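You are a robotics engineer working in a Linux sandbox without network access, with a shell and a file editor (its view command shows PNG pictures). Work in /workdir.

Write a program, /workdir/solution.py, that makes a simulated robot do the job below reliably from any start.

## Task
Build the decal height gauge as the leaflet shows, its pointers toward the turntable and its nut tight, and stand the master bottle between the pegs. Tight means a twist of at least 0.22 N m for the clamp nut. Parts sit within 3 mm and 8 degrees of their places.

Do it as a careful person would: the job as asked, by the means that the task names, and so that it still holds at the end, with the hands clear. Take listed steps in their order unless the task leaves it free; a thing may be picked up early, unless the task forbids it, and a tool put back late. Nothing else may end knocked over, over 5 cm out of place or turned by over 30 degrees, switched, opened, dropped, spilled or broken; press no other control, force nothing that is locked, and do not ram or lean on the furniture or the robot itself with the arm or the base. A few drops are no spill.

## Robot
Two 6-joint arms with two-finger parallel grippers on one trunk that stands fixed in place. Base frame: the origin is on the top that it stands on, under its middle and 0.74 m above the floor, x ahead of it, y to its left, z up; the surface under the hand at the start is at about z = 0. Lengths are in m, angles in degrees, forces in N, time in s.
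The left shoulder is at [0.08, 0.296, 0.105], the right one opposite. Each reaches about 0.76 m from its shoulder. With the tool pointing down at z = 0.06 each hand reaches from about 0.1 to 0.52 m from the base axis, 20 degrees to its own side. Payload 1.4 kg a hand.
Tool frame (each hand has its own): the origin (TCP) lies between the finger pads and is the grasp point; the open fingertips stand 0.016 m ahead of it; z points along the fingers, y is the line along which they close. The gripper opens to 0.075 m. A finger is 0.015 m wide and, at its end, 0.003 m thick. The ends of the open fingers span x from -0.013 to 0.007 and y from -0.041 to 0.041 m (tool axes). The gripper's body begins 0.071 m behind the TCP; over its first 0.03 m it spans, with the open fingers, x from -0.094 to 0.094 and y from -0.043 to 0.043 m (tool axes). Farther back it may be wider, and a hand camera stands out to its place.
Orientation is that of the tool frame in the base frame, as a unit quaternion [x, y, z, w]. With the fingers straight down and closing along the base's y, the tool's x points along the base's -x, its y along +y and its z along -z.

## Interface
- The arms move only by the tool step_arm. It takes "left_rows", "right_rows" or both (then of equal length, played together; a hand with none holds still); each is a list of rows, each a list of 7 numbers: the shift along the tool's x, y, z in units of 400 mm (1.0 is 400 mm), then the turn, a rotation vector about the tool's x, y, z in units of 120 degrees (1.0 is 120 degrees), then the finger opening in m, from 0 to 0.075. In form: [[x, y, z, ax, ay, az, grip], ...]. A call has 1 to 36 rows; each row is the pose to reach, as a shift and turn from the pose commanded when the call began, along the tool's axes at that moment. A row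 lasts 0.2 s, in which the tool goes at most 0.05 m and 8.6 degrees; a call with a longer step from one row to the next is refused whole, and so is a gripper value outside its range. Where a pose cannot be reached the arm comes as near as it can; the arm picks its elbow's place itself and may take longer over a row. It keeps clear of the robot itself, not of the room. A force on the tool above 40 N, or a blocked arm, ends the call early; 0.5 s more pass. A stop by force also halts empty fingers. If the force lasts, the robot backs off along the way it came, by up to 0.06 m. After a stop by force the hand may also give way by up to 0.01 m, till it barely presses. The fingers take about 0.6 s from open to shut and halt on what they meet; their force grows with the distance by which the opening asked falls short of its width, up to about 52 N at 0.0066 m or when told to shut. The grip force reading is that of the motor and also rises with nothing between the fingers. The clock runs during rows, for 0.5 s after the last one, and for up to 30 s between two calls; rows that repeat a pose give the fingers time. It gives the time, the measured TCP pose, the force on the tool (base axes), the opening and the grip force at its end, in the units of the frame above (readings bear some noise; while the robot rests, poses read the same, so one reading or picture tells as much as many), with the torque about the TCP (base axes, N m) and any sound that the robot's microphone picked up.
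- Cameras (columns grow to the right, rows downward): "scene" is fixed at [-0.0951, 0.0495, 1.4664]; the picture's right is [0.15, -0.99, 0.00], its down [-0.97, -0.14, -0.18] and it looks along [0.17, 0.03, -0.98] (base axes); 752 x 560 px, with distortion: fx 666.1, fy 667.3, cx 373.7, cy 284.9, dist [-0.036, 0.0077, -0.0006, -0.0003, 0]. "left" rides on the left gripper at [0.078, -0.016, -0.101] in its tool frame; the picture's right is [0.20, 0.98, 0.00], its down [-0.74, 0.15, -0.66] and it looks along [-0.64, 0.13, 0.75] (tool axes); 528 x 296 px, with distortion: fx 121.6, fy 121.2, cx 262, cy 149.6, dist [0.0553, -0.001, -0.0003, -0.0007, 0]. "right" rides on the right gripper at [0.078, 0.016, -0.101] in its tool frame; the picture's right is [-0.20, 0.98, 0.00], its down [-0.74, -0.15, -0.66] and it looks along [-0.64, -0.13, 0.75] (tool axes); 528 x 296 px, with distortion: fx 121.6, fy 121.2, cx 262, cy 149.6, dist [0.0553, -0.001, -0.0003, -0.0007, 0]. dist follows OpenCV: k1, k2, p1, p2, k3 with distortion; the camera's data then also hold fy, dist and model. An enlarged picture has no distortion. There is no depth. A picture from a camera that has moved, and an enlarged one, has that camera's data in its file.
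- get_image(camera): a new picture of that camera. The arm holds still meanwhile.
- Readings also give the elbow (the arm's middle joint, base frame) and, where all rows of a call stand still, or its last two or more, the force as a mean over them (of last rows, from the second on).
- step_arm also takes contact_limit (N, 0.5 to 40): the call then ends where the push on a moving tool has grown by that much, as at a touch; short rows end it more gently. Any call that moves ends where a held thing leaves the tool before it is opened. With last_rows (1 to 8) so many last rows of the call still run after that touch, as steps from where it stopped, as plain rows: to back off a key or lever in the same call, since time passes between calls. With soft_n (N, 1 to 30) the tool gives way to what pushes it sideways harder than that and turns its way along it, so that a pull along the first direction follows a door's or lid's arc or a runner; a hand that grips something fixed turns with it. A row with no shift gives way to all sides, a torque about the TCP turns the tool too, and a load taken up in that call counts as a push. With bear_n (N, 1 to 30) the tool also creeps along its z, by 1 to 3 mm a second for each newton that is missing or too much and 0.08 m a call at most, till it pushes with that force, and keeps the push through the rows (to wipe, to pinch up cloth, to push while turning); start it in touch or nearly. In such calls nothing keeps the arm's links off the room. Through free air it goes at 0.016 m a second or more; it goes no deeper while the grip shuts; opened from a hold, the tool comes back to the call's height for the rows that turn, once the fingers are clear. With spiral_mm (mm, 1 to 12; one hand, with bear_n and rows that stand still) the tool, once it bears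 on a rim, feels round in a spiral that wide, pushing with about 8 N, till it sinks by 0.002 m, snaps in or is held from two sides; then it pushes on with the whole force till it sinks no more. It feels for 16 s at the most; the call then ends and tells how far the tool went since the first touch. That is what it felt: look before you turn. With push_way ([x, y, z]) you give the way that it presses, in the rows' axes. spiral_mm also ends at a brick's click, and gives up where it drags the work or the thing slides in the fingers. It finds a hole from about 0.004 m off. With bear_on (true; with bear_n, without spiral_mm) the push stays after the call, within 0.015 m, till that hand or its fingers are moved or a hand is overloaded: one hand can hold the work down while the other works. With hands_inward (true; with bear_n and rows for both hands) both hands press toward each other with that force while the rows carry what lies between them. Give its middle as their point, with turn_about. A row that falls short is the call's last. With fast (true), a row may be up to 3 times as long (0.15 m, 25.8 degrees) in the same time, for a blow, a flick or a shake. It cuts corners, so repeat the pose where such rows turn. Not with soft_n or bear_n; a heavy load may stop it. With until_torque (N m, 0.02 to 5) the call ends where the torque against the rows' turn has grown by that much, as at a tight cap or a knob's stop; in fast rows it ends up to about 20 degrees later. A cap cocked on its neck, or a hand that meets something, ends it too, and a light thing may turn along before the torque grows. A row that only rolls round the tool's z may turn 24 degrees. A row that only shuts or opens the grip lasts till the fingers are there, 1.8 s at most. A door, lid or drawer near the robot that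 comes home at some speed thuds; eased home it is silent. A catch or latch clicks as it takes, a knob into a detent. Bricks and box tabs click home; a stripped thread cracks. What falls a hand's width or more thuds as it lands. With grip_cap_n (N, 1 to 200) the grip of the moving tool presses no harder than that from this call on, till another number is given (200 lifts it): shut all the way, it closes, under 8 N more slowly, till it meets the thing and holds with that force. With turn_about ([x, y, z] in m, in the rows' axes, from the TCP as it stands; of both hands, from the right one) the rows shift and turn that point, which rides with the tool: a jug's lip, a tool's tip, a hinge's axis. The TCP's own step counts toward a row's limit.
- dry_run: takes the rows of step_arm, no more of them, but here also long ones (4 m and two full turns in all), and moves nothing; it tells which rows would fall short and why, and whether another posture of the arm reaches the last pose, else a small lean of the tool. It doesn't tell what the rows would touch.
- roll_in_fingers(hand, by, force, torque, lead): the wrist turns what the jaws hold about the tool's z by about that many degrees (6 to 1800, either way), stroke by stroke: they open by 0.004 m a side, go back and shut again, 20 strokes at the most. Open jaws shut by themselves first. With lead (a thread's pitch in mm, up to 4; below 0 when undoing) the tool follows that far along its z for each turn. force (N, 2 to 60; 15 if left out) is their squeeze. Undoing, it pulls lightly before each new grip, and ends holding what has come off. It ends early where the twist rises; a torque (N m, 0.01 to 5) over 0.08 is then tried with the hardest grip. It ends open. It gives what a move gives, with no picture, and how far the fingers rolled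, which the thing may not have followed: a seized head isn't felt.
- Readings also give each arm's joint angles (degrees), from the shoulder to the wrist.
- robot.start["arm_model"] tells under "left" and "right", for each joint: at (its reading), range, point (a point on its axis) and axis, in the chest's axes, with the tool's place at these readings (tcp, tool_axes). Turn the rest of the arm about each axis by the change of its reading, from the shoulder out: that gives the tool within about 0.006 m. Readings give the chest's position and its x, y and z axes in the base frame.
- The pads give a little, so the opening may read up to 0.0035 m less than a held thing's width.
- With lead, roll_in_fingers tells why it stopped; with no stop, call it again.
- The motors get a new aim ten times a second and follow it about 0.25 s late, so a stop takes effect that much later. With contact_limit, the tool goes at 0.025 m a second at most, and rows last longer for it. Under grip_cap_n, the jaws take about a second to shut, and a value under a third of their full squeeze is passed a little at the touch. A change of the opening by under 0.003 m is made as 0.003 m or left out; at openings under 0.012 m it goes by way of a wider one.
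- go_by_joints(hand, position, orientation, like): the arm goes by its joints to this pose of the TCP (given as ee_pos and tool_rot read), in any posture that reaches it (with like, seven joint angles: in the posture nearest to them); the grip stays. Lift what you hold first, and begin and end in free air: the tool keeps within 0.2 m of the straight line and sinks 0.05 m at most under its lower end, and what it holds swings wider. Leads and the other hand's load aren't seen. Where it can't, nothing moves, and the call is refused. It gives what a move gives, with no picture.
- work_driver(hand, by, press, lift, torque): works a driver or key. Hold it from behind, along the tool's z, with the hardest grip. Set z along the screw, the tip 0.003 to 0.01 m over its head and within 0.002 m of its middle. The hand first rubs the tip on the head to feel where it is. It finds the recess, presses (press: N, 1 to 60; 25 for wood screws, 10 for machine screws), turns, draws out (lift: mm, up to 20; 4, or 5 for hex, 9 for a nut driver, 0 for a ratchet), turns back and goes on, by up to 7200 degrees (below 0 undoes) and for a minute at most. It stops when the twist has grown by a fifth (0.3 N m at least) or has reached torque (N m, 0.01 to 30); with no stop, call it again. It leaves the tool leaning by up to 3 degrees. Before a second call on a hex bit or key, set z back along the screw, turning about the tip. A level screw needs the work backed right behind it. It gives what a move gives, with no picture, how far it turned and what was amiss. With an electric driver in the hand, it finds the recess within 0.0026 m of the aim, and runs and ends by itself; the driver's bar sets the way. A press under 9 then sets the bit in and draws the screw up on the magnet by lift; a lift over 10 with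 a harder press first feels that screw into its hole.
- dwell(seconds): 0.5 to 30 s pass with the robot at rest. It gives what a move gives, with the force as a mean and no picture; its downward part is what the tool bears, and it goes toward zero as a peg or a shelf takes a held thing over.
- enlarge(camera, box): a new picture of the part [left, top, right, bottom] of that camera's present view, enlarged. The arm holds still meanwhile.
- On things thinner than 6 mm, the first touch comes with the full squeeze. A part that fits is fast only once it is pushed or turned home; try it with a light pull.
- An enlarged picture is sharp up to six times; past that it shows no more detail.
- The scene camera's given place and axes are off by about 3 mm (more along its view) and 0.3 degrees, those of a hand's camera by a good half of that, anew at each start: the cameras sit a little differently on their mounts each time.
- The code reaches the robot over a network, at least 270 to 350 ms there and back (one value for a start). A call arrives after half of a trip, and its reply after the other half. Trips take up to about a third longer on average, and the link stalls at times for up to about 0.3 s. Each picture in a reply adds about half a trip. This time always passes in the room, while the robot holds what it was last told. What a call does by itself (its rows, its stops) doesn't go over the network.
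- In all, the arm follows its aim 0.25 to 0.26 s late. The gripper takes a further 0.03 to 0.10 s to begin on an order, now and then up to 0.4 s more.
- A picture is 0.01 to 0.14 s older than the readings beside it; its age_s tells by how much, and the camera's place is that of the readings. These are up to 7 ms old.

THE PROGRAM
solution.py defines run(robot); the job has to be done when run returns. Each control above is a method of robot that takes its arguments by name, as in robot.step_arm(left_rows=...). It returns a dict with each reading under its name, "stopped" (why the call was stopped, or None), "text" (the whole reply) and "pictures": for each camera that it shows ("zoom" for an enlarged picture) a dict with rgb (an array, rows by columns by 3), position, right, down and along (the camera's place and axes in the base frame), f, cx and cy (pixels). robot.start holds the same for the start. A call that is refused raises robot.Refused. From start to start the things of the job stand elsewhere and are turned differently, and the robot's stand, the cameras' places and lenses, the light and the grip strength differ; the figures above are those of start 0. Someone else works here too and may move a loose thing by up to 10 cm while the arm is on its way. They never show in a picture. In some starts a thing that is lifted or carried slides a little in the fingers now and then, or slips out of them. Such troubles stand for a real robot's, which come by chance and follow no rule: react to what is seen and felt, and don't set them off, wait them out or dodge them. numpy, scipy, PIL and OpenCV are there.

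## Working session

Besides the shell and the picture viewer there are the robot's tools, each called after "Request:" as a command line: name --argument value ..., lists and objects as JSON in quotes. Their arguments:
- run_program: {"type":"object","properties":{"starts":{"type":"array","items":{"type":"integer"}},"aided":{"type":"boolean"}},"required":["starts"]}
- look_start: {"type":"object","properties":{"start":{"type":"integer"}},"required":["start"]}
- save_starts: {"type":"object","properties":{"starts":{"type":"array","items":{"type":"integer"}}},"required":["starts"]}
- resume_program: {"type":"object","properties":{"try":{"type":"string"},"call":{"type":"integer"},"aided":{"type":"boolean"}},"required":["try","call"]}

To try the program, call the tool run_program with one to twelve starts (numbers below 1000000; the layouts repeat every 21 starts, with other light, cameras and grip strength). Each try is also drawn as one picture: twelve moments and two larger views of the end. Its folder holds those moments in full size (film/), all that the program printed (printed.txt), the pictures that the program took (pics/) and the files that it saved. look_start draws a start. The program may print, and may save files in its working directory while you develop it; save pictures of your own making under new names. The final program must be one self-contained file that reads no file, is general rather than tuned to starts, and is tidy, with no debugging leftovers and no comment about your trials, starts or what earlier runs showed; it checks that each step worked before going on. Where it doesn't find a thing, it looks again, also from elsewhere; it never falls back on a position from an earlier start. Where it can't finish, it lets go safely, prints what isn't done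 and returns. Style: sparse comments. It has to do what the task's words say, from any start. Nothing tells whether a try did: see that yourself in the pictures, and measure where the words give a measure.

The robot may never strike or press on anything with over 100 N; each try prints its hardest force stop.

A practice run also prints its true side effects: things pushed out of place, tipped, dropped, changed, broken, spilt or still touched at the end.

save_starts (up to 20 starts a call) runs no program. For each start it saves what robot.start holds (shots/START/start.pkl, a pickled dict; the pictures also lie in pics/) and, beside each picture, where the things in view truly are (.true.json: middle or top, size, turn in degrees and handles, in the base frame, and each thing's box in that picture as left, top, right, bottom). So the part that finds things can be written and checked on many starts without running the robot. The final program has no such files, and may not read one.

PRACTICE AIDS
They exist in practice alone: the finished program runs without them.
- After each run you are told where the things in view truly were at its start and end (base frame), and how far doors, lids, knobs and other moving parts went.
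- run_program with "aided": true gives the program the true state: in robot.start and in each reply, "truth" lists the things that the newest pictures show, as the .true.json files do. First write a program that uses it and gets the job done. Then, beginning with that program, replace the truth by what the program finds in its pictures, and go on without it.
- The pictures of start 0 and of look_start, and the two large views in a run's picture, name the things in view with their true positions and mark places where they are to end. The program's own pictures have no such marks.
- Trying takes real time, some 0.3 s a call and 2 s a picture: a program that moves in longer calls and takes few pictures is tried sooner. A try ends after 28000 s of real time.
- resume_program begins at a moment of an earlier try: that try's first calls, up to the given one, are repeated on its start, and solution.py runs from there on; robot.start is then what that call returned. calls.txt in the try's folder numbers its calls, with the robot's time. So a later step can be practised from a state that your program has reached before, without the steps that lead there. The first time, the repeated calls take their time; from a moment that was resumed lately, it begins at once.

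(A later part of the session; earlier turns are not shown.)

Request:
run_program --starts '[3000,3001,3002,3003,3004,3005,3006,3007,3008,3009,3010,3011]' --aided false

```text
start 3000: the program ran to its end; ended at 1814 s after 692 calls; force stops 0; side effects: none; picture: runs/051_start3000/film.png
truly, at the start (base frame, m): bronze bush middle [0.034, -0.076, 0.011], turned 30.0 degrees; thrust bearing middle [0.208, 0.092, 0.006], turned 36.0 degrees; turntable cross middle [-0.193, 0.019, 0.007], turned 153.0 degrees; centring peg middle [-0.016, 0.2, 0.017], turned -45.0 degrees; centring peg middle [0.016, 0.168, 0.017], turned -45.0 degrees; centring peg middle [0.048, 0.136, 0.017], turned -45.0 degrees; centring peg middle [0.08, 0.104, 0.017], turned -45.0 degrees; square column middle [0.429, -0.116, 0.103], turned 111.0 degrees; yellow spacer middle [0.225, -0.338, 0.008], turned -159.0 degrees; yellow pointer middle [0.349, -0.304, 0.006], turned -116.0 degrees; green spacer middle [0.55, -0.246, 0.014], turned -19.0 degrees; green pointer middle [0.506, -0.345, 0.006], turned 158.0 degrees; orange spacer middle [0.363, -0.481, 0.023], turned -118.0 degrees; orange pointer middle [0.315, -0.229, 0.006], turned -142.0 degrees; purple spacer middle [0.182, -0.312, 0.01], turned -65.0 degrees; purple pointer middle [0.408, -0.334, 0.006], turned 43.0 degrees
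truly, at the end (base frame, m): turntable cross middle [0.16, -0.096, 0.03], turned -136.0 degrees; centring peg middle [0.159, -0.138, 0.039], turned -136.0 degrees; centring peg middle [0.203, -0.096, 0.039], turned -47.0 degrees; centring peg middle [0.118, -0.094, 0.039], turned 133.0 degrees; square column middle [0.235, -0.172, 0.116], turned 136.0 degrees; yellow pointer middle [0.217, -0.156, 0.059], turned -41.0 degrees; green spacer middle [0.236, -0.171, 0.079], turned 27.0 degrees; green pointer middle [0.218, -0.155, 0.099], turned -44.0 degrees; orange spacer middle [0.236, -0.173, 0.128], turned -41.0 degrees; orange pointer middle [0.218, -0.155, 0.156], turned -45.0 degrees; purple spacer middle [0.235, -0.173, 0.172], turned 85.0 degrees; purple pointer middle [0.219, -0.154, 0.188], turned -48.0 degrees; thick washer middle [0.235, -0.172, 0.198], turned -83.0 degrees; master bottle middle [0.161, -0.095, 0.141], turned 39.0 degrees; clamp nut middle [0.235, -0.172, 0.213], turned -48.0 degrees; gauge leaflet middle [0.517, 0.011, 0.133], turned -47.0 degrees
nut tightened; the motors read 0.56 N m
done

start 3001: the program ran to its end; ended at 1521 s after 640 calls; force stops 0; side effects: none; picture: runs/051_start3001/film.png
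truly, at the start (base frame, m): bronze bush middle [0.385, -0.178, 0.011], turned -107.0 degrees; thrust bearing middle [0.426, -0.007, 0.006], turned -118.0 degrees; turntable cross middle [0.525, 0.056, 0.007], turned -81.0 degrees; centring peg middle [0.38, 0.203, 0.017], turned -90.0 degrees; centring peg middle [0.38, 0.158, 0.017], turned -90.0 degrees; centring peg middle [0.38, 0.113, 0.017], turned -90.0 degrees; centring peg middle [0.38, 0.068, 0.017], turned -90.0 degrees; square column middle [0.481, -0.507, 0.103], turned 29.0 degrees; yellow spacer middle [0.465, -0.24, 0.008], turned -7.0 degrees; green spacer middle [0.322, -0.298, 0.014], turned 157.0 degrees; green pointer middle [0.24, -0.418, 0.006], turned 177.0 degrees; orange spacer middle [0.183, -0.121, 0.023], turned -25.0 degrees; orange pointer middle [0.341, -0.355, 0.006], turned -177.0 degrees; purple spacer middle [0.483, -0.428, 0.01], turned -10.0 degrees; purple pointer middle [0.273, -0.495, 0.006], turned 148.0 degrees; thick washer middle [0.484, -0.364, 0.005], turned 37.0 degrees
truly, at the end (base frame, m): thrust bearing middle [0.295, -0.13, 0.018], turned -118.0 degrees; turntable cross middle [0.295, -0.129, 0.03], turned -178.0 degrees; centring peg middle [0.327, -0.158, 0.039], turned -134.0 degrees; centring peg middle [0.266, -0.161, 0.039], turned -133.0 degrees; centring peg middle [0.325, -0.098, 0.039], turned -118.0 degrees; centring peg middle [0.264, -0.1, 0.039], turned -119.0 degrees; square column middle [0.295, -0.238, 0.116], turned 92.0 degrees; yellow pointer middle [0.295, -0.214, 0.059], turned -89.0 degrees; green spacer middle [0.295, -0.238, 0.079], turned 113.0 degrees; green pointer middle [0.295, -0.213, 0.099], turned -88.0 degrees; orange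 spacer middle [0.296, -0.237, 0.128], turned -97.0 degrees; orange pointer middle [0.295, -0.213, 0.156], turned -89.0 degrees; purple spacer middle [0.295, -0.238, 0.172], turned 20.0 degrees; purple pointer middle [0.296, -0.214, 0.188], turned -92.0 degrees; thick washer middle [0.295, -0.238, 0.198], turned 61.0 degrees; master bottle middle [0.296, -0.129, 0.141], turned -166.0 degrees
nut tightened; the motors read 0.52 N m
done

start 3002: the program ran to its end; ended at 1935 s after 753 calls; force stops 0; side effects: none; picture: runs/051_start3002/film.png
truly, at the start (base frame, m): thrust bearing middle [0.685, 0.197, 0.006], turned 98.0 degrees; turntable cross middle [0.548, 0.446, 0.007], turned -57.0 degrees; centring peg middle [0.701, 0.478, 0.014], turned -11.0 degrees; centring peg middle [0.663, 0.338, 0.017], turned -135.0 degrees; centring peg middle [0.631, 0.306, 0.017], turned -135.0 degrees; centring peg middle [0.531, 0.213, 0.007], turned 114.0 degrees; square column middle [0.504, 0.206, 0.103], turned -138.0 degrees; yellow spacer middle [0.243, -0.206, 0.008], turned -94.0 degrees; yellow pointer middle [0.145, 0.034, 0.006], turned 142.0 degrees; green spacer middle [-0.016, -0.084, 0.014], turned -48.0 degrees; green pointer middle [0.165, -0.169, 0.006], turned 115.0 degrees; orange spacer middle [0.176, 0.118, 0.023], turned 41.0 degrees; orange pointer middle [0.243, 0.035, 0.006], turned 112.0 degrees; purple spacer middle [0.011, 0.149, 0.01], turned 45.0 degrees; purple pointer middle [0.197, -0.102, 0.006], turned 117.0 degrees; thick washer middle [0.33, -0.137, 0.005], turned 78.0 degrees
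truly, at the end (base frame, m): thrust bearing middle [0.4, 0.195, 0.018], turned 114.0 degrees; turntable cross middle [0.401, 0.194, 0.03], turned -136.0 degrees; centring peg middle [0.401, 0.237, 0.039], turned -41.0 degrees; centring peg middle [0.401, 0.151, 0.039], turned -165.0 degrees; centring peg middle [0.358, 0.194, 0.039], turned -148.0 degrees; square column middle [0.323, 0.118, 0.116], turned -134.0 degrees; yellow pointer middle [0.34, 0.136, 0.059], turned -134.0 degrees; green spacer middle [0.324, 0.117, 0.079], turned -63.0 degrees; green pointer middle [0.34, 0.136, 0.099], turned -133.0 degrees; orange spacer middle [0.322, 0.118, 0.128], turned 29.0 degrees; orange pointer middle [0.34, 0.135, 0.156], turned -135.0 degrees; purple pointer middle [0.341, 0.134, 0.188], turned -138.0 degrees; thick washer middle [0.324, 0.118, 0.198], turned 103.0 degrees; master bottle middle [0.404, 0.193, 0.141], turned -126.0 degrees; clamp nut middle [0.323, 0.118, 0.213], turned 109.0 degrees; gauge leaflet middle [0.517, -0.165, 0.133], turned -135.0 degrees
nut tightened; the motors read 0.63 N m
done

start 3003: the program ran to its end; ended at 1496 s after 612 calls; force stops 0; side effects: none; picture: runs/051_start3003/film.png
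truly, at the start (base frame, m): bronze bush middle [0.125, 0.001, 0.011], turned -69.0 degrees; thrust bearing middle [0.291, 0.355, 0.006], turned -179.0 degrees; turntable cross middle [0.193, 0.535, 0.007], turned -11.0 degrees; centring peg middle [0.38, 0.553, 0.017], turned -90.0 degrees; centring peg middle [0.38, 0.508, 0.017], turned -90.0 degrees; centring peg middle [0.38, 0.463, 0.017], turned -90.0 degrees; centring peg middle [0.385, 0.382, 0.014], turned 50.0 degrees; square column middle [0.446, 0.103, 0.103], turned -75.0 degrees; yellow spacer middle [0.14, 0.136, 0.008], turned -124.0 degrees; yellow pointer middle [0.29, -0.053, 0.006], turned -169.0 degrees; green spacer middle [0.415, 0.219, 0.014], turned -153.0 degrees; green pointer middle [0.397, -0.197, 0.006], turned -147.0 degrees; orange spacer middle [0.031, -0.16, 0.023], turned 29.0 degrees; orange pointer middle [0.284, 0.026, 0.006], turned -168.0 degrees; purple spacer middle [0.473, -0.038, 0.01], turned 8.0 degrees; purple pointer middle [0.404, -0.103, 0.006], turned -180.0 degrees
truly, at the end (base frame, m): thrust bearing middle [0.295, 0.22, 0.018], turned 151.0 degrees; turntable cross middle [0.294, 0.22, 0.03], turned -90.0 degrees; centring peg middle [0.264, 0.249, 0.039], turned -135.0 degrees; centring peg middle [0.264, 0.189, 0.039], turned -149.0 degrees; centring peg middle [0.324, 0.19, 0.039], turned -135.0 degrees; centring peg middle [0.324, 0.25, 0.039], turned -40.0 degrees; square column middle [0.295, 0.112, 0.116], turned -90.0 degrees; yellow pointer middle [0.294, 0.137, 0.059], turned -89.0 degrees; green spacer middle [0.295, 0.112, 0.079], turned -156.0 degrees; green pointer middle [0.295, 0.136, 0.099], turned -89.0 degrees; orange spacer middle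 [0.295, 0.112, 0.128], turned 45.0 degrees; orange pointer middle [0.295, 0.136, 0.156], turned -91.0 degrees; purple spacer middle [0.295, 0.112, 0.172], turned 20.0 degrees; purple pointer middle [0.296, 0.137, 0.188], turned -94.0 degrees; thick washer middle [0.295, 0.112, 0.198], turned 108.0 degrees; master bottle middle [0.296, 0.22, 0.141], turned -115.0 degrees
nut tightened; the motors read 0.56 N m
done

start 3004: the program ran to its end; ended at 1493 s after 617 calls; force stops 0; side effects: none; picture: runs/051_start3004/film.png
truly, at the start (base frame, m): bronze bush middle [0.297, 0.68, 0.011], turned 120.0 degrees; thrust bearing middle [0.314, 0.411, 0.006], turned -20.0 degrees; turntable cross middle [0.084, 0.478, 0.007], turned 120.0 degrees; centring peg middle [0.334, 0.645, 0.014], turned -82.0 degrees; centring peg middle [0.38, 0.558, 0.017], turned -90.0 degrees; centring peg middle [0.38, 0.513, 0.017], turned -90.0 degrees; centring peg middle [0.38, 0.468, 0.017], turned -90.0 degrees; square column middle [0.319, -0.187, 0.103], turned 83.0 degrees; yellow spacer middle [0.419, 0.18, 0.008], turned 5.0 degrees; yellow pointer middle [0.266, -0.016, 0.006], turned -173.0 degrees; green spacer middle [0.377, -0.196, 0.014], turned 34.0 degrees; green pointer middle [0.363, -0.121, 0.006], turned 179.0 degrees; orange spacer middle [0.158, 0.092, 0.023], turned 17.0 degrees; orange pointer middle [0.268, 0.046, 0.006], turned -161.0 degrees; purple spacer middle [0.468, -0.155, 0.01], turned -17.0 degrees; purple pointer middle [0.373, -0.061, 0.006], turned -166.0 degrees
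truly, at the end (base frame, m): bronze bush middle [0.295, 0.27, 0.023], turned 60.0 degrees; thrust bearing middle [0.295, 0.27, 0.018], turned -50.0 degrees; turntable cross middle [0.295, 0.271, 0.03], turned 1.0 degrees; centring peg middle [0.325, 0.302, 0.039], turned -125.0 degrees; centring peg middle [0.264, 0.3, 0.039], turned -134.0 degrees; centring peg middle [0.266, 0.24, 0.039], turned -133.0 degrees; centring peg middle [0.326, 0.241, 0.039], turned -134.0 degrees; square column middle [0.295, 0.162, 0.116], turned -179.0 degrees; yellow spacer middle [0.295, 0.162, 0.045], turned -10.0 degrees; yellow pointer middle [0.294, 0.186, 0.059], turned -89.0 degrees; green spacer middle [0.294, 0.162, 0.079], turned 66.0 degrees; green pointer middle [0.295, 0.186, 0.099], turned -90.0 degrees; orange spacer middle [0.296, 0.162, 0.128], turned 16.0 degrees; orange pointer middle [0.295, 0.187, 0.156], turned -90.0 degrees; purple spacer middle [0.295, 0.162, 0.172], turned -4.0 degrees; purple pointer middle [0.296, 0.187, 0.188], turned -93.0 degrees
nut tightened; the motors read 0.55 N m
done

start 3005: the program ran to its end; ended at 1629 s after 677 calls; force stops 0; side effects: none; picture: runs/051_start3005/film.png
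truly, at the start (base frame, m): bronze bush middle [0.516, 0.138, 0.011], turned 173.0 degrees; thrust bearing middle [0.482, 0.391, 0.006], turned -72.0 degrees; turntable cross middle [0.769, 0.151, 0.007], turned 67.0 degrees; centring peg middle [0.695, 0.369, 0.017], turned -135.0 degrees; centring peg middle [0.663, 0.338, 0.017], turned -135.0 degrees; centring peg middle [0.631, 0.306, 0.017], turned -135.0 degrees; centring peg middle [0.599, 0.274, 0.017], turned -135.0 degrees; square column middle [0.28, -0.181, 0.103], turned -100.0 degrees; yellow spacer middle [0.264, 0.087, 0.008], turned -137.0 degrees; yellow pointer middle [0.193, 0.011, 0.006], turned 123.0 degrees; green spacer middle [0.215, -0.194, 0.014], turned 134.0 degrees; green pointer middle [0.076, -0.13, 0.006], turned 139.0 degrees; orange spacer middle [0.075, 0.059, 0.023], turned 147.0 degrees; orange pointer middle [0.263, 0.018, 0.006], turned 133.0 degrees; purple spacer middle [0.462, 0.015, 0.01], turned 120.0 degrees; purple pointer middle [0.126, -0.044, 0.006], turned 169.0 degrees
truly, at the end (base frame, m): bronze bush middle [0.4, 0.195, 0.023], turned -166.0 degrees; thrust bearing middle [0.4, 0.194, 0.018], turned -103.0 degrees; turntable cross middle [0.401, 0.195, 0.03], turned 44.0 degrees; centring peg middle [0.402, 0.237, 0.039], turned -149.0 degrees; centring peg middle [0.358, 0.195, 0.039], turned -150.0 degrees; centring peg middle [0.444, 0.194, 0.039], turned -150.0 degrees; centring peg middle [0.4, 0.152, 0.039], turned -166.0 degrees; square column middle [0.323, 0.118, 0.116], turned -43.0 degrees; yellow pointer middle [0.34, 0.136, 0.059], turned -134.0 degrees; green pointer middle [0.34, 0.136, 0.099], turned -133.0 degrees; orange spacer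 middle [0.324, 0.117, 0.128], turned -105.0 degrees; orange pointer middle [0.34, 0.135, 0.156], turned -135.0 degrees; purple spacer middle [0.323, 0.118, 0.172], turned 119.0 degrees; purple pointer middle [0.341, 0.134, 0.188], turned -138.0 degrees; thick washer middle [0.323, 0.118, 0.198], turned 175.0 degrees; master bottle middle [0.403, 0.195, 0.141], turned 128.0 degrees
nut tightened; the motors read 0.54 N m
done

start 3006: the simulator could not run this start; take another

start 3007: the program ran to its end; ended at 1648 s after 678 calls; force stops 0; side effects: none; picture: runs/051_start3007/film.png
truly, at the start (base frame, m): bronze bush middle [0.624, 0.581, 0.011], turned -112.0 degrees; thrust bearing middle [0.295, 0.327, 0.006], turned 177.0 degrees; turntable cross middle [0.408, 0.433, 0.007], turned -102.0 degrees; centring peg middle [0.672, 0.519, 0.014], turned -95.0 degrees; centring peg middle [0.663, 0.338, 0.017], turned -135.0 degrees; centring peg middle [0.631, 0.306, 0.017], turned -135.0 degrees; centring peg middle [0.599, 0.274, 0.017], turned -135.0 degrees; square column middle [0.482, 0.058, 0.103], turned -125.0 degrees; yellow spacer middle [0.104, 0.12, 0.008], turned -88.0 degrees; yellow pointer middle [0.212, -0.014, 0.006], turned 136.0 degrees; green spacer middle [0.353, -0.128, 0.014], turned 37.0 degrees; green pointer middle [0.072, -0.109, 0.006], turned 134.0 degrees; orange spacer middle [0.325, 0.244, 0.023], turned 113.0 degrees; orange pointer middle [0.219, 0.132, 0.006], turned 115.0 degrees; purple spacer middle [0.446, 0.005, 0.01], turned 71.0 degrees; purple pointer middle [0.267, 0.0, 0.006], turned 133.0 degrees
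truly, at the end (base frame, m): bronze bush middle [0.4, 0.194, 0.023], turned -153.0 degrees; thrust bearing middle [0.399, 0.195, 0.018], turned 148.0 degrees; turntable cross middle [0.4, 0.194, 0.03], turned -135.0 degrees; centring peg middle [0.4, 0.237, 0.039], turned -148.0 degrees; centring peg middle [0.399, 0.151, 0.039], turned -152.0 degrees; centring peg middle [0.443, 0.194, 0.04], turned -152.0 degrees; square column middle [0.323, 0.118, 0.116], turned -134.0 degrees; green pointer middle [0.34, 0.136, 0.099], turned -134.0 degrees; orange spacer middle [0.322, 0.118, 0.128], turned 95.0 degrees; orange pointer middle [0.34, 0.135, 0.156], turned -135.0 degrees; purple spacer middle [0.323, 0.118, 0.172], turned 69.0 degrees; purple pointer middle [0.341, 0.134, 0.188], turned -138.0 degrees; thick washer middle [0.323, 0.118, 0.198], turned -128.0 degrees; master bottle middle [0.403, 0.193, 0.141], turned -159.0 degrees; clamp nut middle [0.323, 0.118, 0.213], turned -152.0 degrees; gauge leaflet middle [0.523, -0.152, 0.133], turned -134.0 degrees
nut tightened; the motors read 0.59 N m
done

start 3008: the program ran to its end; ended at 2223 s after 836 calls; force stops 0; side effects: none; picture: runs/051_start3008/film.png
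truly, at the start (base frame, m): bronze bush middle [0.316, -0.159, 0.011], turned 151.0 degrees; thrust bearing middle [0.0, -0.138, 0.006], turned -12.0 degrees; turntable cross middle [0.126, -0.13, 0.007], turned -123.0 degrees; centring peg middle [-0.003, 0.08, 0.017], turned 0.0 degrees; centring peg middle [0.042, 0.08, 0.017], turned 0.0 degrees; centring peg middle [0.087, 0.08, 0.017], turned 0.0 degrees; centring peg middle [0.177, -0.007, 0.014], turned 147.0 degrees; square column middle [0.542, -0.159, 0.103], turned -89.0 degrees; yellow spacer middle [0.422, 0.125, 0.008], turned 145.0 degrees; yellow pointer middle [0.608, 0.036, 0.006], turned -91.0 degrees; green spacer middle [0.381, -0.211, 0.014], turned 9.0 degrees; green pointer middle [0.72, 0.128, 0.006], turned -95.0 degrees; orange spacer middle [0.65, 0.196, 0.023], turned 58.0 degrees; orange pointer middle [0.525, -0.078, 0.006], turned -82.0 degrees; purple spacer middle [0.592, -0.207, 0.01], turned 126.0 degrees; purple pointer middle [0.694, -0.079, 0.006], turned -69.0 degrees
truly, at the end (base frame, m): turntable cross middle [0.33, -0.005, 0.03], turned 1.0 degrees; centring peg middle [0.361, -0.035, 0.039], turned -63.0 degrees; centring peg middle [0.36, 0.026, 0.039], turned 121.0 degrees; centring peg middle [0.301, -0.036, 0.039], turned 31.0 degrees; square column middle [0.438, -0.005, 0.116], turned -89.0 degrees; yellow spacer middle [0.437, -0.005, 0.045], turned 144.0 degrees; yellow pointer middle [0.413, -0.005, 0.059], turned 1.0 degrees; green spacer middle [0.438, -0.006, 0.079], turned 19.0 degrees; green pointer middle [0.413, -0.006, 0.099], turned 1.0 degrees; orange spacer middle [0.439, -0.005, 0.128], turned 45.0 degrees; orange pointer middle [0.413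, -0.005, 0.156], turned 0.0 degrees; purple spacer middle [0.438, -0.005, 0.172], turned 138.0 degrees; purple pointer middle [0.413, -0.004, 0.188], turned -3.0 degrees; thick washer middle [0.438, -0.005, 0.198], turned 176.0 degrees; master bottle middle [0.331, -0.008, 0.141], turned 87.0 degrees; clamp nut middle [0.438, -0.005, 0.213], turned 177.0 degrees
no free way for the left arm
the hand met something beside the purple pointer
nut tightened; the motors read 0.58 N m
done

start 3009: the program ran to its end; ended at 1758 s after 724 calls; force stops 0; side effects: none; picture: runs/051_start3009/film.png
truly, at the start (base frame, m): bronze bush middle [0.291, 0.256, 0.011], turned -42.0 degrees; thrust bearing middle [0.762, 0.505, 0.006], turned -115.0 degrees; turntable cross middle [0.745, 0.197, 0.007], turned 76.0 degrees; centring peg middle [0.695, 0.369, 0.017], turned -135.0 degrees; centring peg middle [0.663, 0.338, 0.017], turned -135.0 degrees; centring peg middle [0.631, 0.306, 0.017], turned -135.0 degrees; centring peg middle [0.561, 0.263, 0.014], turned 71.0 degrees; square column middle [0.267, -0.161, 0.103], turned 140.0 degrees; yellow spacer middle [0.445, 0.01, 0.008], turned 118.0 degrees; yellow pointer middle [0.176, 0.013, 0.006], turned 136.0 degrees; green spacer middle [0.271, -0.028, 0.014], turned 43.0 degrees; green pointer middle [0.093, -0.102, 0.006], turned 108.0 degrees; orange spacer middle [0.02, -0.142, 0.023], turned -88.0 degrees; orange pointer middle [0.196, 0.113, 0.006], turned 112.0 degrees; purple spacer middle [0.063, 0.127, 0.01], turned 81.0 degrees; purple pointer middle [0.152, -0.047, 0.006], turned -63.0 degrees
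truly, at the end (base frame, m): bronze bush middle [0.399, 0.194, 0.023], turned -60.0 degrees; turntable cross middle [0.399, 0.194, 0.03], turned 44.0 degrees; centring peg middle [0.4, 0.237, 0.039], turned -150.0 degrees; centring peg middle [0.399, 0.151, 0.039], turned -152.0 degrees; centring peg middle [0.442, 0.193, 0.039], turned -151.0 degrees; centring peg middle [0.356, 0.194, 0.039], turned 56.0 degrees; square column middle [0.323, 0.118, 0.116], turned 136.0 degrees; yellow spacer middle [0.324, 0.119, 0.045], turned 103.0 degrees; orange pointer middle [0.341, 0.136, 0.156], turned -135.0 degrees; purple pointer middle [0.342, 0.135, 0.188], turned -139.0 degrees; thick washer middle [0.324, 0.118, 0.198], turned 91.0 degrees; master bottle middle [0.4, 0.195, 0.141], turned 86.0 degrees; clamp nut middle [0.323, 0.118, 0.213], turned -146.0 degrees
nut tightened; the motors read 0.56 N m
done

start 3010: the program ran to its end; ended at 1618 s after 656 calls; force stops 0; side effects: none; picture: runs/051_start3010/film.png
truly, at the start (base frame, m): bronze bush middle [0.1, 0.157, 0.011], turned 96.0 degrees; thrust bearing middle [0.13, 0.009, 0.006], turned 124.0 degrees; turntable cross middle [0.265, 0.054, 0.007], turned -167.0 degrees; centring peg middle [0.384, 0.238, 0.014], turned 14.0 degrees; centring peg middle [0.38, 0.158, 0.017], turned -90.0 degrees; centring peg middle [0.38, 0.113, 0.017], turned -90.0 degrees; centring peg middle [0.38, 0.068, 0.017], turned -90.0 degrees; square column middle [0.435, -0.212, 0.103], turned 124.0 degrees; yellow spacer middle [0.128, -0.145, 0.008], turned -106.0 degrees; yellow pointer middle [0.27, -0.408, 0.006], turned 166.0 degrees; green spacer middle [0.351, -0.514, 0.014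], turned 23.0 degrees; green pointer middle [0.261, -0.549, 0.006], turned 162.0 degrees; orange spacer middle [0.464, -0.485, 0.023], turned -12.0 degrees; orange pointer middle [0.33, -0.319, 0.006], turned 172.0 degrees; purple spacer middle [0.422, -0.103, 0.01], turned -130.0 degrees; purple pointer middle [0.241, -0.478, 0.006], turned 169.0 degrees
truly, at the end (base frame, m): turntable cross middle [0.294, -0.13, 0.03], turned -179.0 degrees; centring peg middle [0.325, -0.1, 0.039], turned 31.0 degrees; centring peg middle [0.264, -0.101, 0.039], turned -120.0 degrees; centring peg middle [0.325, -0.161, 0.039], turned -118.0 degrees; centring peg middle [0.265, -0.161, 0.039], turned -134.0 degrees; yellow pointer middle [0.293, -0.213, 0.059], turned -85.0 degrees; green pointer middle [0.295, -0.213, 0.099], turned -89.0 degrees; orange spacer middle [0.295, -0.238, 0.128], turned 34.0 degrees; orange pointer middle [0.295, -0.213, 0.156], turned -90.0 degrees; purple spacer middle [0.295, -0.237, 0.172], turned -176.0 degrees; purple pointer middle [0.296, -0.213, 0.188], turned -93.0 degrees; thick washer middle [0.295, -0.239, 0.198], turned 106.0 degrees; master bottle middle [0.296, -0.13, 0.141], turned 19.0 degrees; clamp nut middle [0.295, -0.238, 0.213], turned -140.0 degrees; gauge leaflet middle [0.618, -0.309, 0.133], turned -94.0 degrees
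the right arm was stopped on its way
nut tightened; the motors read 0.61 N m
done

start 3011: the program ran to its end; ended at 1935 s after 776 calls; force stops 0; side effects: none; picture: runs/051_start3011/film.png
truly, at the start (base frame, m): thrust bearing middle [0.114, 0.502, 0.006], turned 56.0 degrees; turntable cross middle [0.179, 0.673, 0.007], turned 72.0 degrees; centring peg middle [0.28, 0.603, 0.017], turned -90.0 degrees; centring peg middle [0.28, 0.558, 0.017], turned -90.0 degrees; centring peg middle [0.28, 0.513, 0.017], turned -90.0 degrees; centring peg middle [0.28, 0.468, 0.017], turned -90.0 degrees; square column middle [-0.096, 0.178, 0.01], turned -86.0 degrees; yellow spacer middle [0.318, 0.162, 0.008], turned 125.0 degrees; yellow pointer middle [0.181, -0.013, 0.006], turned -172.0 degrees; green spacer middle [0.345, 0.231, 0.014], turned 128.0 degrees; green pointer middle [0.347, -0.151, 0.006], turned -152.0 degrees; orange spacer middle [0.378, 0.048, 0.023], turned 113.0 degrees; orange pointer middle [0.132, 0.063, 0.006], turned 167.0 degrees; purple spacer middle [0.216, 0.053, 0.01], turned -178.0 degrees; purple pointer middle [0.167, -0.088, 0.006], turned 166.0 degrees; thick washer middle [0.373, -0.032, 0.005], turned -151.0 degrees
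truly, at the end (base frame, m): turntable cross middle [0.196, 0.271, 0.03], turned -180.0 degrees; centring peg middle [0.226, 0.302, 0.039], turned 138.0 degrees; centring peg middle [0.227, 0.241, 0.039], turned -133.0 degrees; centring peg middle [0.166, 0.241, 0.039], turned -136.0 degrees; centring peg middle [0.165, 0.301, 0.04], turned -106.0 degrees; square column middle [0.195, 0.162, 0.116], turned 91.0 degrees; yellow spacer middle [0.196, 0.162, 0.045], turned 107.0 degrees; yellow pointer middle [0.195, 0.187, 0.059], turned -89.0 degrees; green spacer middle [0.195, 0.163, 0.079], turned 143.0 degrees; green pointer middle [0.195, 0.187, 0.099], turned -90.0 degrees; orange spacer middle [0.196, 0.163, 0.128], turned 142.0 degrees; orange pointer middle [0.194, 0.186, 0.156], turned -88.0 degrees; purple spacer middle [0.195, 0.162, 0.172], turned 164.0 degrees; purple pointer middle [0.197, 0.186, 0.188], turned -93.0 degrees; thick washer middle [0.195, 0.163, 0.198], turned -156.0 degrees; master bottle middle [0.195, 0.275, 0.141], turned -87.0 degrees
nut tightened; the motors read 0.58 N m
done
```

```bash
cd /workdir; cp solution.py /tmp/solution_051.py; cp -r src /tmp/src_051; for r in runs/050_start2055 runs/049_start204[4678] runs/049_start2051; do echo "#### $r"; sed -n '/== bottle/,$p' $r/log.txt | cut -c1-200; done
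```

```text
#### runs/050_start2055
 668 1753.2 == bottle
 669 1753.2     see scene z2.7 plate 0.85/0.3  0.1s
 669 1753.2   planned in 0.9s
 669 1753.2  pick bottle right grip 0 tilt 35 slant 0 cost 1.6 short 0 
 671 1758.5   travel right [52.9 -1.1 -7.2 58.1 -4.  12.1] 0.0s
 672 1758.5     see right z1.8 bottle 0.72/0.7 fing [0.79, 0.82] 0.4s
 673 1758.5     see right z2.9 bottle 0.61/0.6 fing [0.96, 0.8] 0.1s
 674 1764.1    glide err [-1.   0.6 -0.1] 0.3 pay 0.0 droop [ 0.   0.1  0.2 -0.  -0.1  0. ] F [-2.4, -1.5, -1.9]
 675 1769.0    glide err [-1.3 -0.3 -1. ] 0.4 pay 0.0 droop [ 0.1  0.1  0.2  0.1 -0.1 -0. ] F [-0.6, 0.3, -0.7]
 676 1769.0     see right z3.2  fing [0.8, 0.81] 0.0s
 677 1773.0    glide err [ 0.3 -0.4 -0.3] 0.1 pay 0.0 droop [ 0.1  0.1  0.2  0.1 -0.1 -0. ] F [0.3, 1.5, 0.8]
 678 1774.4   held gap 33.6 off [-0.3 -0.  -0.2] [ 0.  0. -0.]
 679 1779.9    glide err [ 0.4  1.2 -0.5] 0.1 pay 3.6 droop [ 0.1  0.2  0.2  0.  -0.1  0. ] F [-0.9, -0.8, -6.5]
 680 1783.2   travel right [ 72.7 -21.5  -1.8  72.7   0.9   4.8] 0.1s
 681 1783.2     see right z1.4 plate 0.87/0.0; cross 0.14/0.0 e=[ 2.5  2.4 -0.2]y-0.6t0; nut 0.38/1.0; bottle 0.76/0.8  0.8s
 682 1783.2     see right z1.9 plate 0.89/0.0; cross 0.65/0.0 e=[ 2.5  2.4 -0.2]y-0.6t0; bottle 0.69/0.8  0.7s
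 683 1790.7    glide err [ 0.1 -0.6  0. ] 0.3 pay 3.7 droop [ 0.1  0.2  0.2  0.  -0.2  0.1] F [0.2, -0.4, -5.7]
 684 1790.7     see right z1.3 plate 0.85/0.0; cross 0.65/0.1 e=[ 2.5  2.4 -0.2]y-0.6t0; bottle 0.75/0.8  0.7s
 685 1790.7     see right z2.0 plate 0.85/0.0; cross 0.74/0.1 e=[ 2.5  2.4 -0.2]y-0.6t0; bottle 0.73/0.9  0.7s
 686 1796.6   sink to 10.0: from [ 0.5 -0.5 20.5] [ 0.  -0.2 -0.2] got [-0.2 -1.4  9.4] [-0.   0.1 -0.1] True F [-0.8, -0.6, -6.1]
 687 1800.1   sink to -1.0: from [-0.2 -1.4  9.4] [-0.   0.1 -0.1] got [-0.4 -1.3  0.8] [-0.  -0.2 -0. ] True F [0.3, -0.5, -5.3]
 689 1801.5     see right z2.0 plate 0.82/0.0; bottle 0.74/0.8 fing [0.96, 0.79] 0.8s
 691 1805.3     see right z2.2 plate 0.80/0.0; bottle 0.69/0.8 fing [0.98, 0.84] 0.8s
 691 1805.3 **  DONE
 692 1811.8   travel right [ -0.6 -11.5  -1.8  22.5   0.4   4.9] 0.1s
#### runs/049_start2044
 645 1517.3 == bottle
 646 1517.3     see scene z2.8 plate 0.69/0.1  0.1s
 646 1517.3   planned in 0.3s
 646 1517.3  pick bottle right grip 0 tilt 47 slant 0 cost 3.0 short 0 
 648 1522.8   travel right [ 38.3  24.6 -32.2  50.7   5.9  -4.9] 0.0s
 649 1522.8     see right z1.7 bottle 0.88/0.6 fing [0.84, 0.89] 0.2s
 650 1522.8     see right z2.8 bottle 0.77/0.5 fing [0.97, 0.95] 0.1s
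 651 1528.4    glide err [-1.2  1.4 -1.2] 0.3 pay 0.0 droop [ 0.   0.1  0.4 -0.1 -0.1  0. ] F [-0.2, 0.5, -0.2]
 652 1533.3    glide err [-0.6  1.1  1.4] 0.3 pay 0.0 droop [ 0.1  0.2  0.1  0.  -0.1 -0. ] F [-2.3, -1.1, -1.5]
 653 1533.3     see right z3.2  fing [0.85, 0.88] 0.0s
 654 1537.4    glide err [-0.7 -0.1 -1.3] 0.4 pay 0.0 droop [ 0.1  0.2  0.1  0.  -0.1 -0. ] F [-0.2, -0.1, 0.0]
 655 1541.5    glide err [-0.3  1.4  0.8] 0.3 pay 0.0 droop [ 0.1  0.2  0.1  0.  -0.  -0. ] F [-0.8, -1.0, -2.1]
 656 1543.0   held gap 33.6 off [1.2 0.  0. ] [-0.   0.2  0. ]
 657 1548.6    glide err [-1.  -1.3 -6.2] 1.1 pay 4.3 droop [ 0.1  0.2  0.2 -0.  -0.1  0. ] F [-0.8, -0.4, -6.1]
 658 1551.6   travel right [ 40.5 -20.1   5.6  57.8  -6.5   7. ] 0.1s
 659 1551.6     see right z1.3 bottle 0.87/0.7  0.4s
 660 1551.6     see right z1.3 bottle 0.90/0.7  0.5s
 661 1558.2    glide err [-2.2  0.  -0.1] 0.4 pay 4.7 droop [ 0.1  0.1  0.2 -0.   0.  -0. ] F [-1.3, 0.2, -5.5]
 662 1558.2     see right z1.3 bottle 0.87/0.7  0.5s
 663 1558.2     see right z1.3 bottle 0.89/0.7  0.5s
 664 1564.5    glide err [-0.9  0.3  1.8] 0.4 pay 4.6 droop [0.1 0.1 0.1 0.  0.1 0. ] F [-0.3, 0.0, -5.6]
 665 1564.5     see right z1.3 bottle 0.88/0.7  0.5s
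 666 1564.5     see right z1.3 bottle 0.88/0.7  0.5s
 667 1570.7    glide err [-0.8  0.1  1.4] 0.2 pay 4.6 droop [ 0.1  0.   0.1  0.   0.2 -0. ] F [0.3, -0.3, -5.2]
 668 1570.7     see right z1.3 bottle 0.86/0.7  0.5s
 669 1570.7     see right z1.3 bottle 0.89/0.7  0.5s
 670 1576.3   sink to 10.0: from [-0.7  0.2 21.3] [0.1 0.  0.1] got [-0.  -1.4 10.5] [-0.1  0.  -0.1] True F [0.8, -0.9, -3.7]
 671 1579.7   sink to -1.0: from [-0.  -1.4 10.5] [-0.1  0.  -0.1] got [ 0.5 -1.   0.4] [ 0.1 -0.2 -0.2] True F [0.3, -0.6, -4.4]
 673 1581.2     see right z1.3 bottle 0.85/0.5 fing [0.83, 0.82] 0.6s
 675 1584.9     see right z1.3 bottle 0.92/0.6 fing [0.83, 0.82] 0.5s
 675 1584.9 **  DONE
 676 1589.4   travel right [ -8.7  -4.6 -23.   69.1  -0.8  -0.2] 0.0s
#### runs/049_start2046
 581 1414.2 == bottle
 582 1414.2     see scene z2.8 plate 0.75/0.2  0.1s
 582 1414.2   planned in 0.3s
 582 1414.2  pick bottle left grip 0 tilt 35 slant 0 cost 1.5 short 0 
 584 1420.3   travel left [ 0.7  2.5 -9.5 59.1  0.5 -1.7] 0.1s
 585 1420.3     see left z1.8 bottle 0.80/0.7 fing [0.88, 0.81] 0.3s
 586 1420.3     see left z2.9 bottle 0.62/0.6 fing [0.94, 0.97] 0.2s
 587 1425.8    glide err [ 0.1 -0.8 -1.8] 0.2 pay 0.0 droop [ 0.1  0.2 -0.1  0.2 -0.  -0. ] F [0.5, 0.3, -0.2]
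 588 1430.5    glide err [ 0.6 -0.2 -0.1] 0.1 pay 0.0 droop [ 0.1  0.2 -0.1  0.1 -0.  -0. ] F [-0.6, 1.0, -0.1]
 589 1430.5     see left z3.2  fing [0.81, 0.81] 0.0s
 590 1434.5    glide err [-1.4 -0.6 -2.5] 0.4 pay 0.0 droop [ 0.1  0.2 -0.1  0.1 -0.  -0. ] F [-0.4, -1.0, -0.4]
 591 1438.5    glide err [-1.3 -0.2 -1.9] 0.3 pay 0.0 droop [ 0.1  0.2  0.1  0.1 -0.1 -0. ] F [-1.2, -0.1, -1.2]
 592 1445.8    glide err [-0.1 -0.5  2.1] 0.3 pay 0.0 droop [ 0.1  0.2 -0.   0.1 -0.1 -0. ] F [0.2, 0.2, -0.6]
 593 1447.2   held gap 33.8 off [1.2 0.  1.7] [0.  0.2 0. ]
 594 1452.6    glide err [-0.1 -0.1  0.6] 0.0 pay 3.9 droop [ 0.1  0.2 -0.1  0.2 -0.1 -0. ] F [1.1, 1.0, -2.8]
 595 1455.7   travel left [  2.2 -22.6  -0.8  76.3  -8.5  10.9] 0.1s
 596 1455.7     see left z1.5 plate 0.77/0.1; cross 0.64/0.1 e=[-1.5  3.8 -0.2]y-0.2t0; green pointer 0.33/0.6; bottle 0.89/0.9  0.6s
 597 1455.7     see left z2.1 plate 0.74/0.1; cross 0.65/0.1 e=[-1.5  3.8 -0.2]y-0.2t0; green pointer 0.33/0.6; bottle 0.87/0.8  0.5s
 598 1462.6    glide err [-0.6 -0.1 -0.6] 0.1 pay 4.0 droop [ 0.1  0.2 -0.   0.2 -0.1 -0. ] F [-0.5, 0.5, -4.6]
 599 1462.6     see left z1.3 plate 0.88/0.1; green pointer 0.41/0.6; bottle 0.86/0.8  0.5s
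 600 1462.6     see left z2.0 plate 0.84/0.1; cross 0.65/0.0 e=[-1.5  3.8 -0.2]y-0.2t0; green pointer 0.37/0.6; bottle 0.85/0.8  0.6s
 601 1468.1   sink to 10.0: from [-0.9  0.1 19.6] [-0.   0.1  0.1] got [-1.3  1.1  8.9] [0.2 0.2 0.2] True F [-0.1, -0.8, -4.9]
 602 1471.5   sink to -1.0: from [-1.3  1.1  8.9] [0.2 0.2 0.2] got [-2.3  0.   0.9] [ 0.2 -0.1 -0.1] True F [0.0, 0.4, -1.3]
 604 1472.9     see left z1.9 plate 0.85/0.1; green pointer 0.35/0.6; bottle 0.79/0.7 fing [0.96, 0.96] 0.7s
 606 1476.7     see left z2.2 plate 0.83/0.1; green pointer 0.31/0.6; bottle 0.78/0.8 fing [0.94, 0.99] 0.7s
 606 1476.7 **  DONE
 607 1481.1   travel left [  1.4   2.6 -14.8  74.4  -0.6  -0.9] 0.0s
#### runs/049_start2047
 671 1541.8 == bottle
 672 1541.8     see scene z2.5   0.0s
 672 1541.8   planned in 0.2s
 672 1541.8  pick bottle left grip 0 tilt 47 slant 0 cost 2.8 short 0 
 674 1548.9   travel left [ 40.3  22.2 -28.9  47.3   4.3  -1.4] 0.1s
 675 1548.9     see left z1.7 bottle 0.82/0.6 fing [0.87, 0.83] 0.2s
 676 1548.9     see left z2.8 bottle 0.70/0.5 fing [0.94, 0.99] 0.2s
 677 1554.2    glide err [ 0.1  1.  -1.1] 0.2 pay 0.0 droop [ 0.1  0.3 -0.   0.  -0.  -0. ] F [0.3, 0.3, 0.3]
 678 1559.0    glide err [-1.  -1.1 -2. ] 0.3 pay 0.0 droop [ 0.1  0.3  0.1  0.  -0.  -0. ] F [-1.0, -1.6, -0.2]
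 679 1559.0     see left z3.3  fing [0.84, 0.83] 0.0s
 680 1562.8    glide err [-0.3 -0.4 -1.2] 0.2 pay 0.0 droop [ 0.1  0.3  0.1  0.  -0.  -0. ] F [-1.0, -0.3, -0.8]
 681 1564.2   held gap 33.9 off [-1.2 -0.  -0.4] [-0.  -0.2 -0. ]
 682 1569.8    glide err [ 0.8 -0.3 -1.6] 0.4 pay 4.2 droop [ 0.1  0.4 -0.   0.  -0.  -0. ] F [-0.1, 0.8, -4.6]
 683 1573.8   travel left [-15.6  -8.8  -2.4  51.8   2.   -0.4] 0.0s
 684 1573.8     see left z1.3 bottle 0.77/0.7  0.2s
 685 1573.8     see left z1.3 bottle 0.76/0.7  0.2s
 686 1579.8    glide err [-1.9 -0.  -0.4] 0.3 pay 4.5 droop [ 0.1  0.3 -0.1  0.1 -0.  -0. ] F [-0.5, 0.1, -4.6]
 687 1579.8     see left z1.3 bottle 0.77/0.7  0.3s
 688 1579.8     see left z1.4 bottle 0.76/0.7  0.4s
 689 1585.5    glide err [0.1 0.5 1.2] 0.1 pay 4.5 droop [ 0.1  0.3 -0.1  0.1 -0.  -0. ] F [0.2, -0.2, -5.2]
 690 1585.5     see left z1.3 bottle 0.78/0.7  0.4s
 691 1585.5     see left z1.4 bottle 0.76/0.7  0.3s
 692 1590.6   sink to 10.0: from [ 0.7 -0.  21.6] [-0.  -0.1  0. ] got [-0.5  0.5 10.2] [ 0.1 -0.   0.1] True F [-0.2, 1.2, -4.9]
 693 1594.0   sink to -1.0: from [-0.5  0.5 10.2] [ 0.1 -0.   0.1] got [ 0.4 -0.6  1.2] [-0.2 -0.5  0. ] True F [-0.8, -0.4, -6.3]
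 695 1595.5     see left z1.3 bottle 0.83/0.5 fing [0.82, 0.82] 0.4s
 697 1598.8     see left z1.4 bottle 0.85/0.6 fing [0.8, 0.81] 0.4s
 697 1598.8 **  DONE
 698 1602.5   travel left [ -0.6  -2.5 -10.7  49.8   0.8   2.2] 0.0s
#### runs/049_start2048
 665 1576.6 == bottle
 666 1576.6     see scene z3.3 plate 0.72/0.3  0.1s
 666 1576.6   planned in 0.5s
 666 1576.6  pick bottle right grip 0 tilt 35 slant 0 cost 1.6 short 0 
 668 1581.5   travel right [ 19.9  10.9 -18.5  63.5  -1.7   3.9] 0.0s
 669 1581.5     see right z1.8 bottle 0.73/0.7 fing [0.8, 0.81] 0.3s
 670 1581.5     see right z2.9 bottle 0.67/0.6 fing [0.97, 0.87] 0.2s
 671 1588.1    glide err [-1.  -1.3 -1.7] 0.3 pay 0.0 droop [ 0.1  0.   0.2  0.1 -0.1  0. ] F [0.4, 0.0, 1.3]
 672 1588.1     see right z3.3  fing [0.84, 0.83] 0.0s
 673 1592.2    glide err [ 0.7 -0.6  0.3] 0.1 pay 0.0 droop [ 0.1  0.   0.2  0.1 -0.1  0. ] F [-2.7, -1.0, -2.2]
 674 1593.7   held gap 33.8 off [ 0.6 -0.  -0. ] [0. 0. 0.]
 675 1599.1    glide err [ 0.3 -1.4 -2.5] 0.6 pay 4.1 droop [ 0.   0.1  0.2  0.1 -0.1  0. ] F [1.7, 0.7, -2.8]
 676 1602.2   travel right [38.5 -7.4 -9.8 74.4 -3.2  6.7] 0.1s
 677 1602.2     see right z1.5 plate 0.92/0.0; cross 0.63/0.0 e=[ 1.7 -3.1 -0.3]y0.2t0; bottle 0.76/0.9  0.6s
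 678 1602.2     see right z1.9 plate 0.91/0.0; cross 0.72/0.0 e=[ 1.8 -3.  -0.3]y0.2t0; bottle 0.74/0.9  0.7s
 679 1609.3    glide err [-2.2 -1.1 -0.2] 0.4 pay 4.7 droop [ 0.1  0.   0.1  0.2 -0.   0. ] F [0.6, -0.1, -4.1]
 680 1609.3     see right z1.3 plate 0.90/0.1; cross 0.65/0.1 e=[ 1.8 -3.  -0.3]y0.2t0; bottle 0.81/0.9  0.6s
 681 1609.3     see right z2.1 plate 0.88/0.1; cross 0.71/0.1 e=[ 1.8 -3.  -0.3]y0.2t0; bottle 0.76/0.7  0.6s
 682 1615.6    glide err [-0.3  0.6  1. ] 0.2 pay 4.6 droop [ 0.1  0.   0.1  0.2 -0.   0. ] F [-0.5, -0.4, -5.3]
 683 1615.6     see right z1.3 plate 0.90/0.0; cross 0.62/0.1 e=[ 1.8 -3.  -0.3]y0.2t0; bottle 0.80/0.9  0.6s
 684 1615.6     see right z2.0 plate 0.90/0.1; cross 0.82/0.1 e=[ 1.8 -3.  -0.3]y0.2t0; bottle 0.74/0.8  0.6s
 685 1621.2   sink to 10.0: from [ 0.4  0.2 21.2] [-0.  -0.1  0.1] got [-0.   0.5 10.4] [0.1 0.  0.1] True F [-1.1, -0.7, -5.2]
 686 1624.7   sink to -1.0: from [-0.   0.5 10.4] [0.1 0.  0.1] got [-0.8 -0.4  0.8] [ 0.2 -0.1 -0.1] True F [-0.2, -0.6, -4.8]
 688 1626.1     see right z2.0 plate 0.88/0.0; bottle 0.72/0.8 fing [0.97, 0.81] 0.8s
 690 1629.8     see right z2.3 plate 0.88/0.0; bottle 0.70/0.8 fing [0.97] 0.6s
 690 1629.8 **  DONE
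 691 1636.0   travel right [-25.7  13.6  -5.1  73.2  -0.3  -0. ] 0.1s
#### runs/049_start2051
 614 1562.8 == bottle
 615 1562.8     see scene z2.9 plate 0.79/0.4  0.2s
 615 1562.8   planned in 0.5s
 615 1562.8  pick bottle left grip 0 tilt 35 slant 0 cost 1.6 short 0 
 617 1568.5   travel left [ -5.8   4.7 -11.8  62.1  -5.    6.7] 0.1s
 618 1568.5     see left z1.8 bottle 0.79/0.7 fing [0.89, 0.8] 0.3s
 619 1568.5     see left z2.9 bottle 0.62/0.6 fing [0.92, 0.96] 0.2s
 620 1575.3    glide err [-0.5 -1.  -0.5] 0.2 pay 0.0 droop [-0.   0.2  0.1  0.1  0.  -0. ] F [0.1, 0.3, -0.7]
 621 1575.3     see left z3.2  fing [0.8, 0.8] 0.1s
 622 1579.6    glide err [0.  0.5 0.4] 0.1 pay 0.0 droop [-0.   0.2  0.1  0.1  0.  -0. ] F [0.9, -0.4, -0.4]
 623 1581.1   held gap 33.8 off [0.3 0.  0.4] [-0.  0. -0.]
 624 1586.5    glide err [-0.6 -0.6 -0.3] 0.2 pay 3.9 droop [-0.   0.2  0.1  0.1  0.  -0. ] F [-0.8, -0.5, -5.3]
 625 1589.7   travel left [ -3.3 -21.1  -1.1  77.1  -0.3  -0.8] 0.1s
 626 1589.7     see left z1.5 plate 0.79/0.1; cross 0.65/0.0 e=[ 0.5  1.6 -0.2]y0.0t0; bottle 0.85/0.8  0.6s
 627 1589.7     see left z2.0 plate 0.80/0.1; cross 0.66/0.0 e=[ 0.6  1.6 -0.2]y0.0t0; bottle 0.80/0.8  0.7s
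 628 1596.9    glide err [-1.3  0.5 -0.1] 0.4 pay 4.3 droop [ 0.   0.2  0.1  0.2 -0.1 -0. ] F [-1.0, -0.2, -6.0]
 629 1596.9     see left z1.3 plate 0.87/0.1; bottle 0.87/0.8  0.5s
 630 1596.9     see left z2.0 plate 0.88/0.1; bottle 0.84/0.8  0.6s
 631 1603.3    glide err [-0.8  0.3  0.3] 0.1 pay 4.4 droop [ 0.   0.1  0.1  0.2 -0.1  0. ] F [-1.3, 1.1, -7.1]
 632 1603.3     see left z1.3 plate 0.88/0.1; bottle 0.86/0.8  0.5s
 633 1603.3     see left z2.0 plate 0.88/0.1; cross 0.73/0.0 e=[ 0.6  1.6 -0.2]y0.0t0; bottle 0.85/0.8  0.7s
 634 1609.4   sink to 10.0: from [-0.4 -0.1 20.3] [-0.1 -0.   0. ] got [-0.3  1.5 10.5] [ 0.1 -0.2  0.4] True F [-0.8, -1.2, -5.9]
 635 1612.9   sink to -1.0: from [-0.3  1.5 10.5] [ 0.1 -0.2  0.4] got [ 0.2 -0.2  0.7] [-0.  -0.2 -0.2] True F [-0.2, -0.7, -2.6]
 637 1614.2     see left z1.9 plate 0.90/0.0; bottle 0.85/0.8 fing [0.89, 0.96] 0.7s
 639 1618.0     see left z2.2 plate 0.85/0.1; bottle 0.80/0.8 fing [0.91, 0.96] 0.7s
 639 1618.0 **  DONE
 640 1623.0   travel left [  0.7  -1.7 -24.7  25.3  -0.2  -0.2] 0.0s
```

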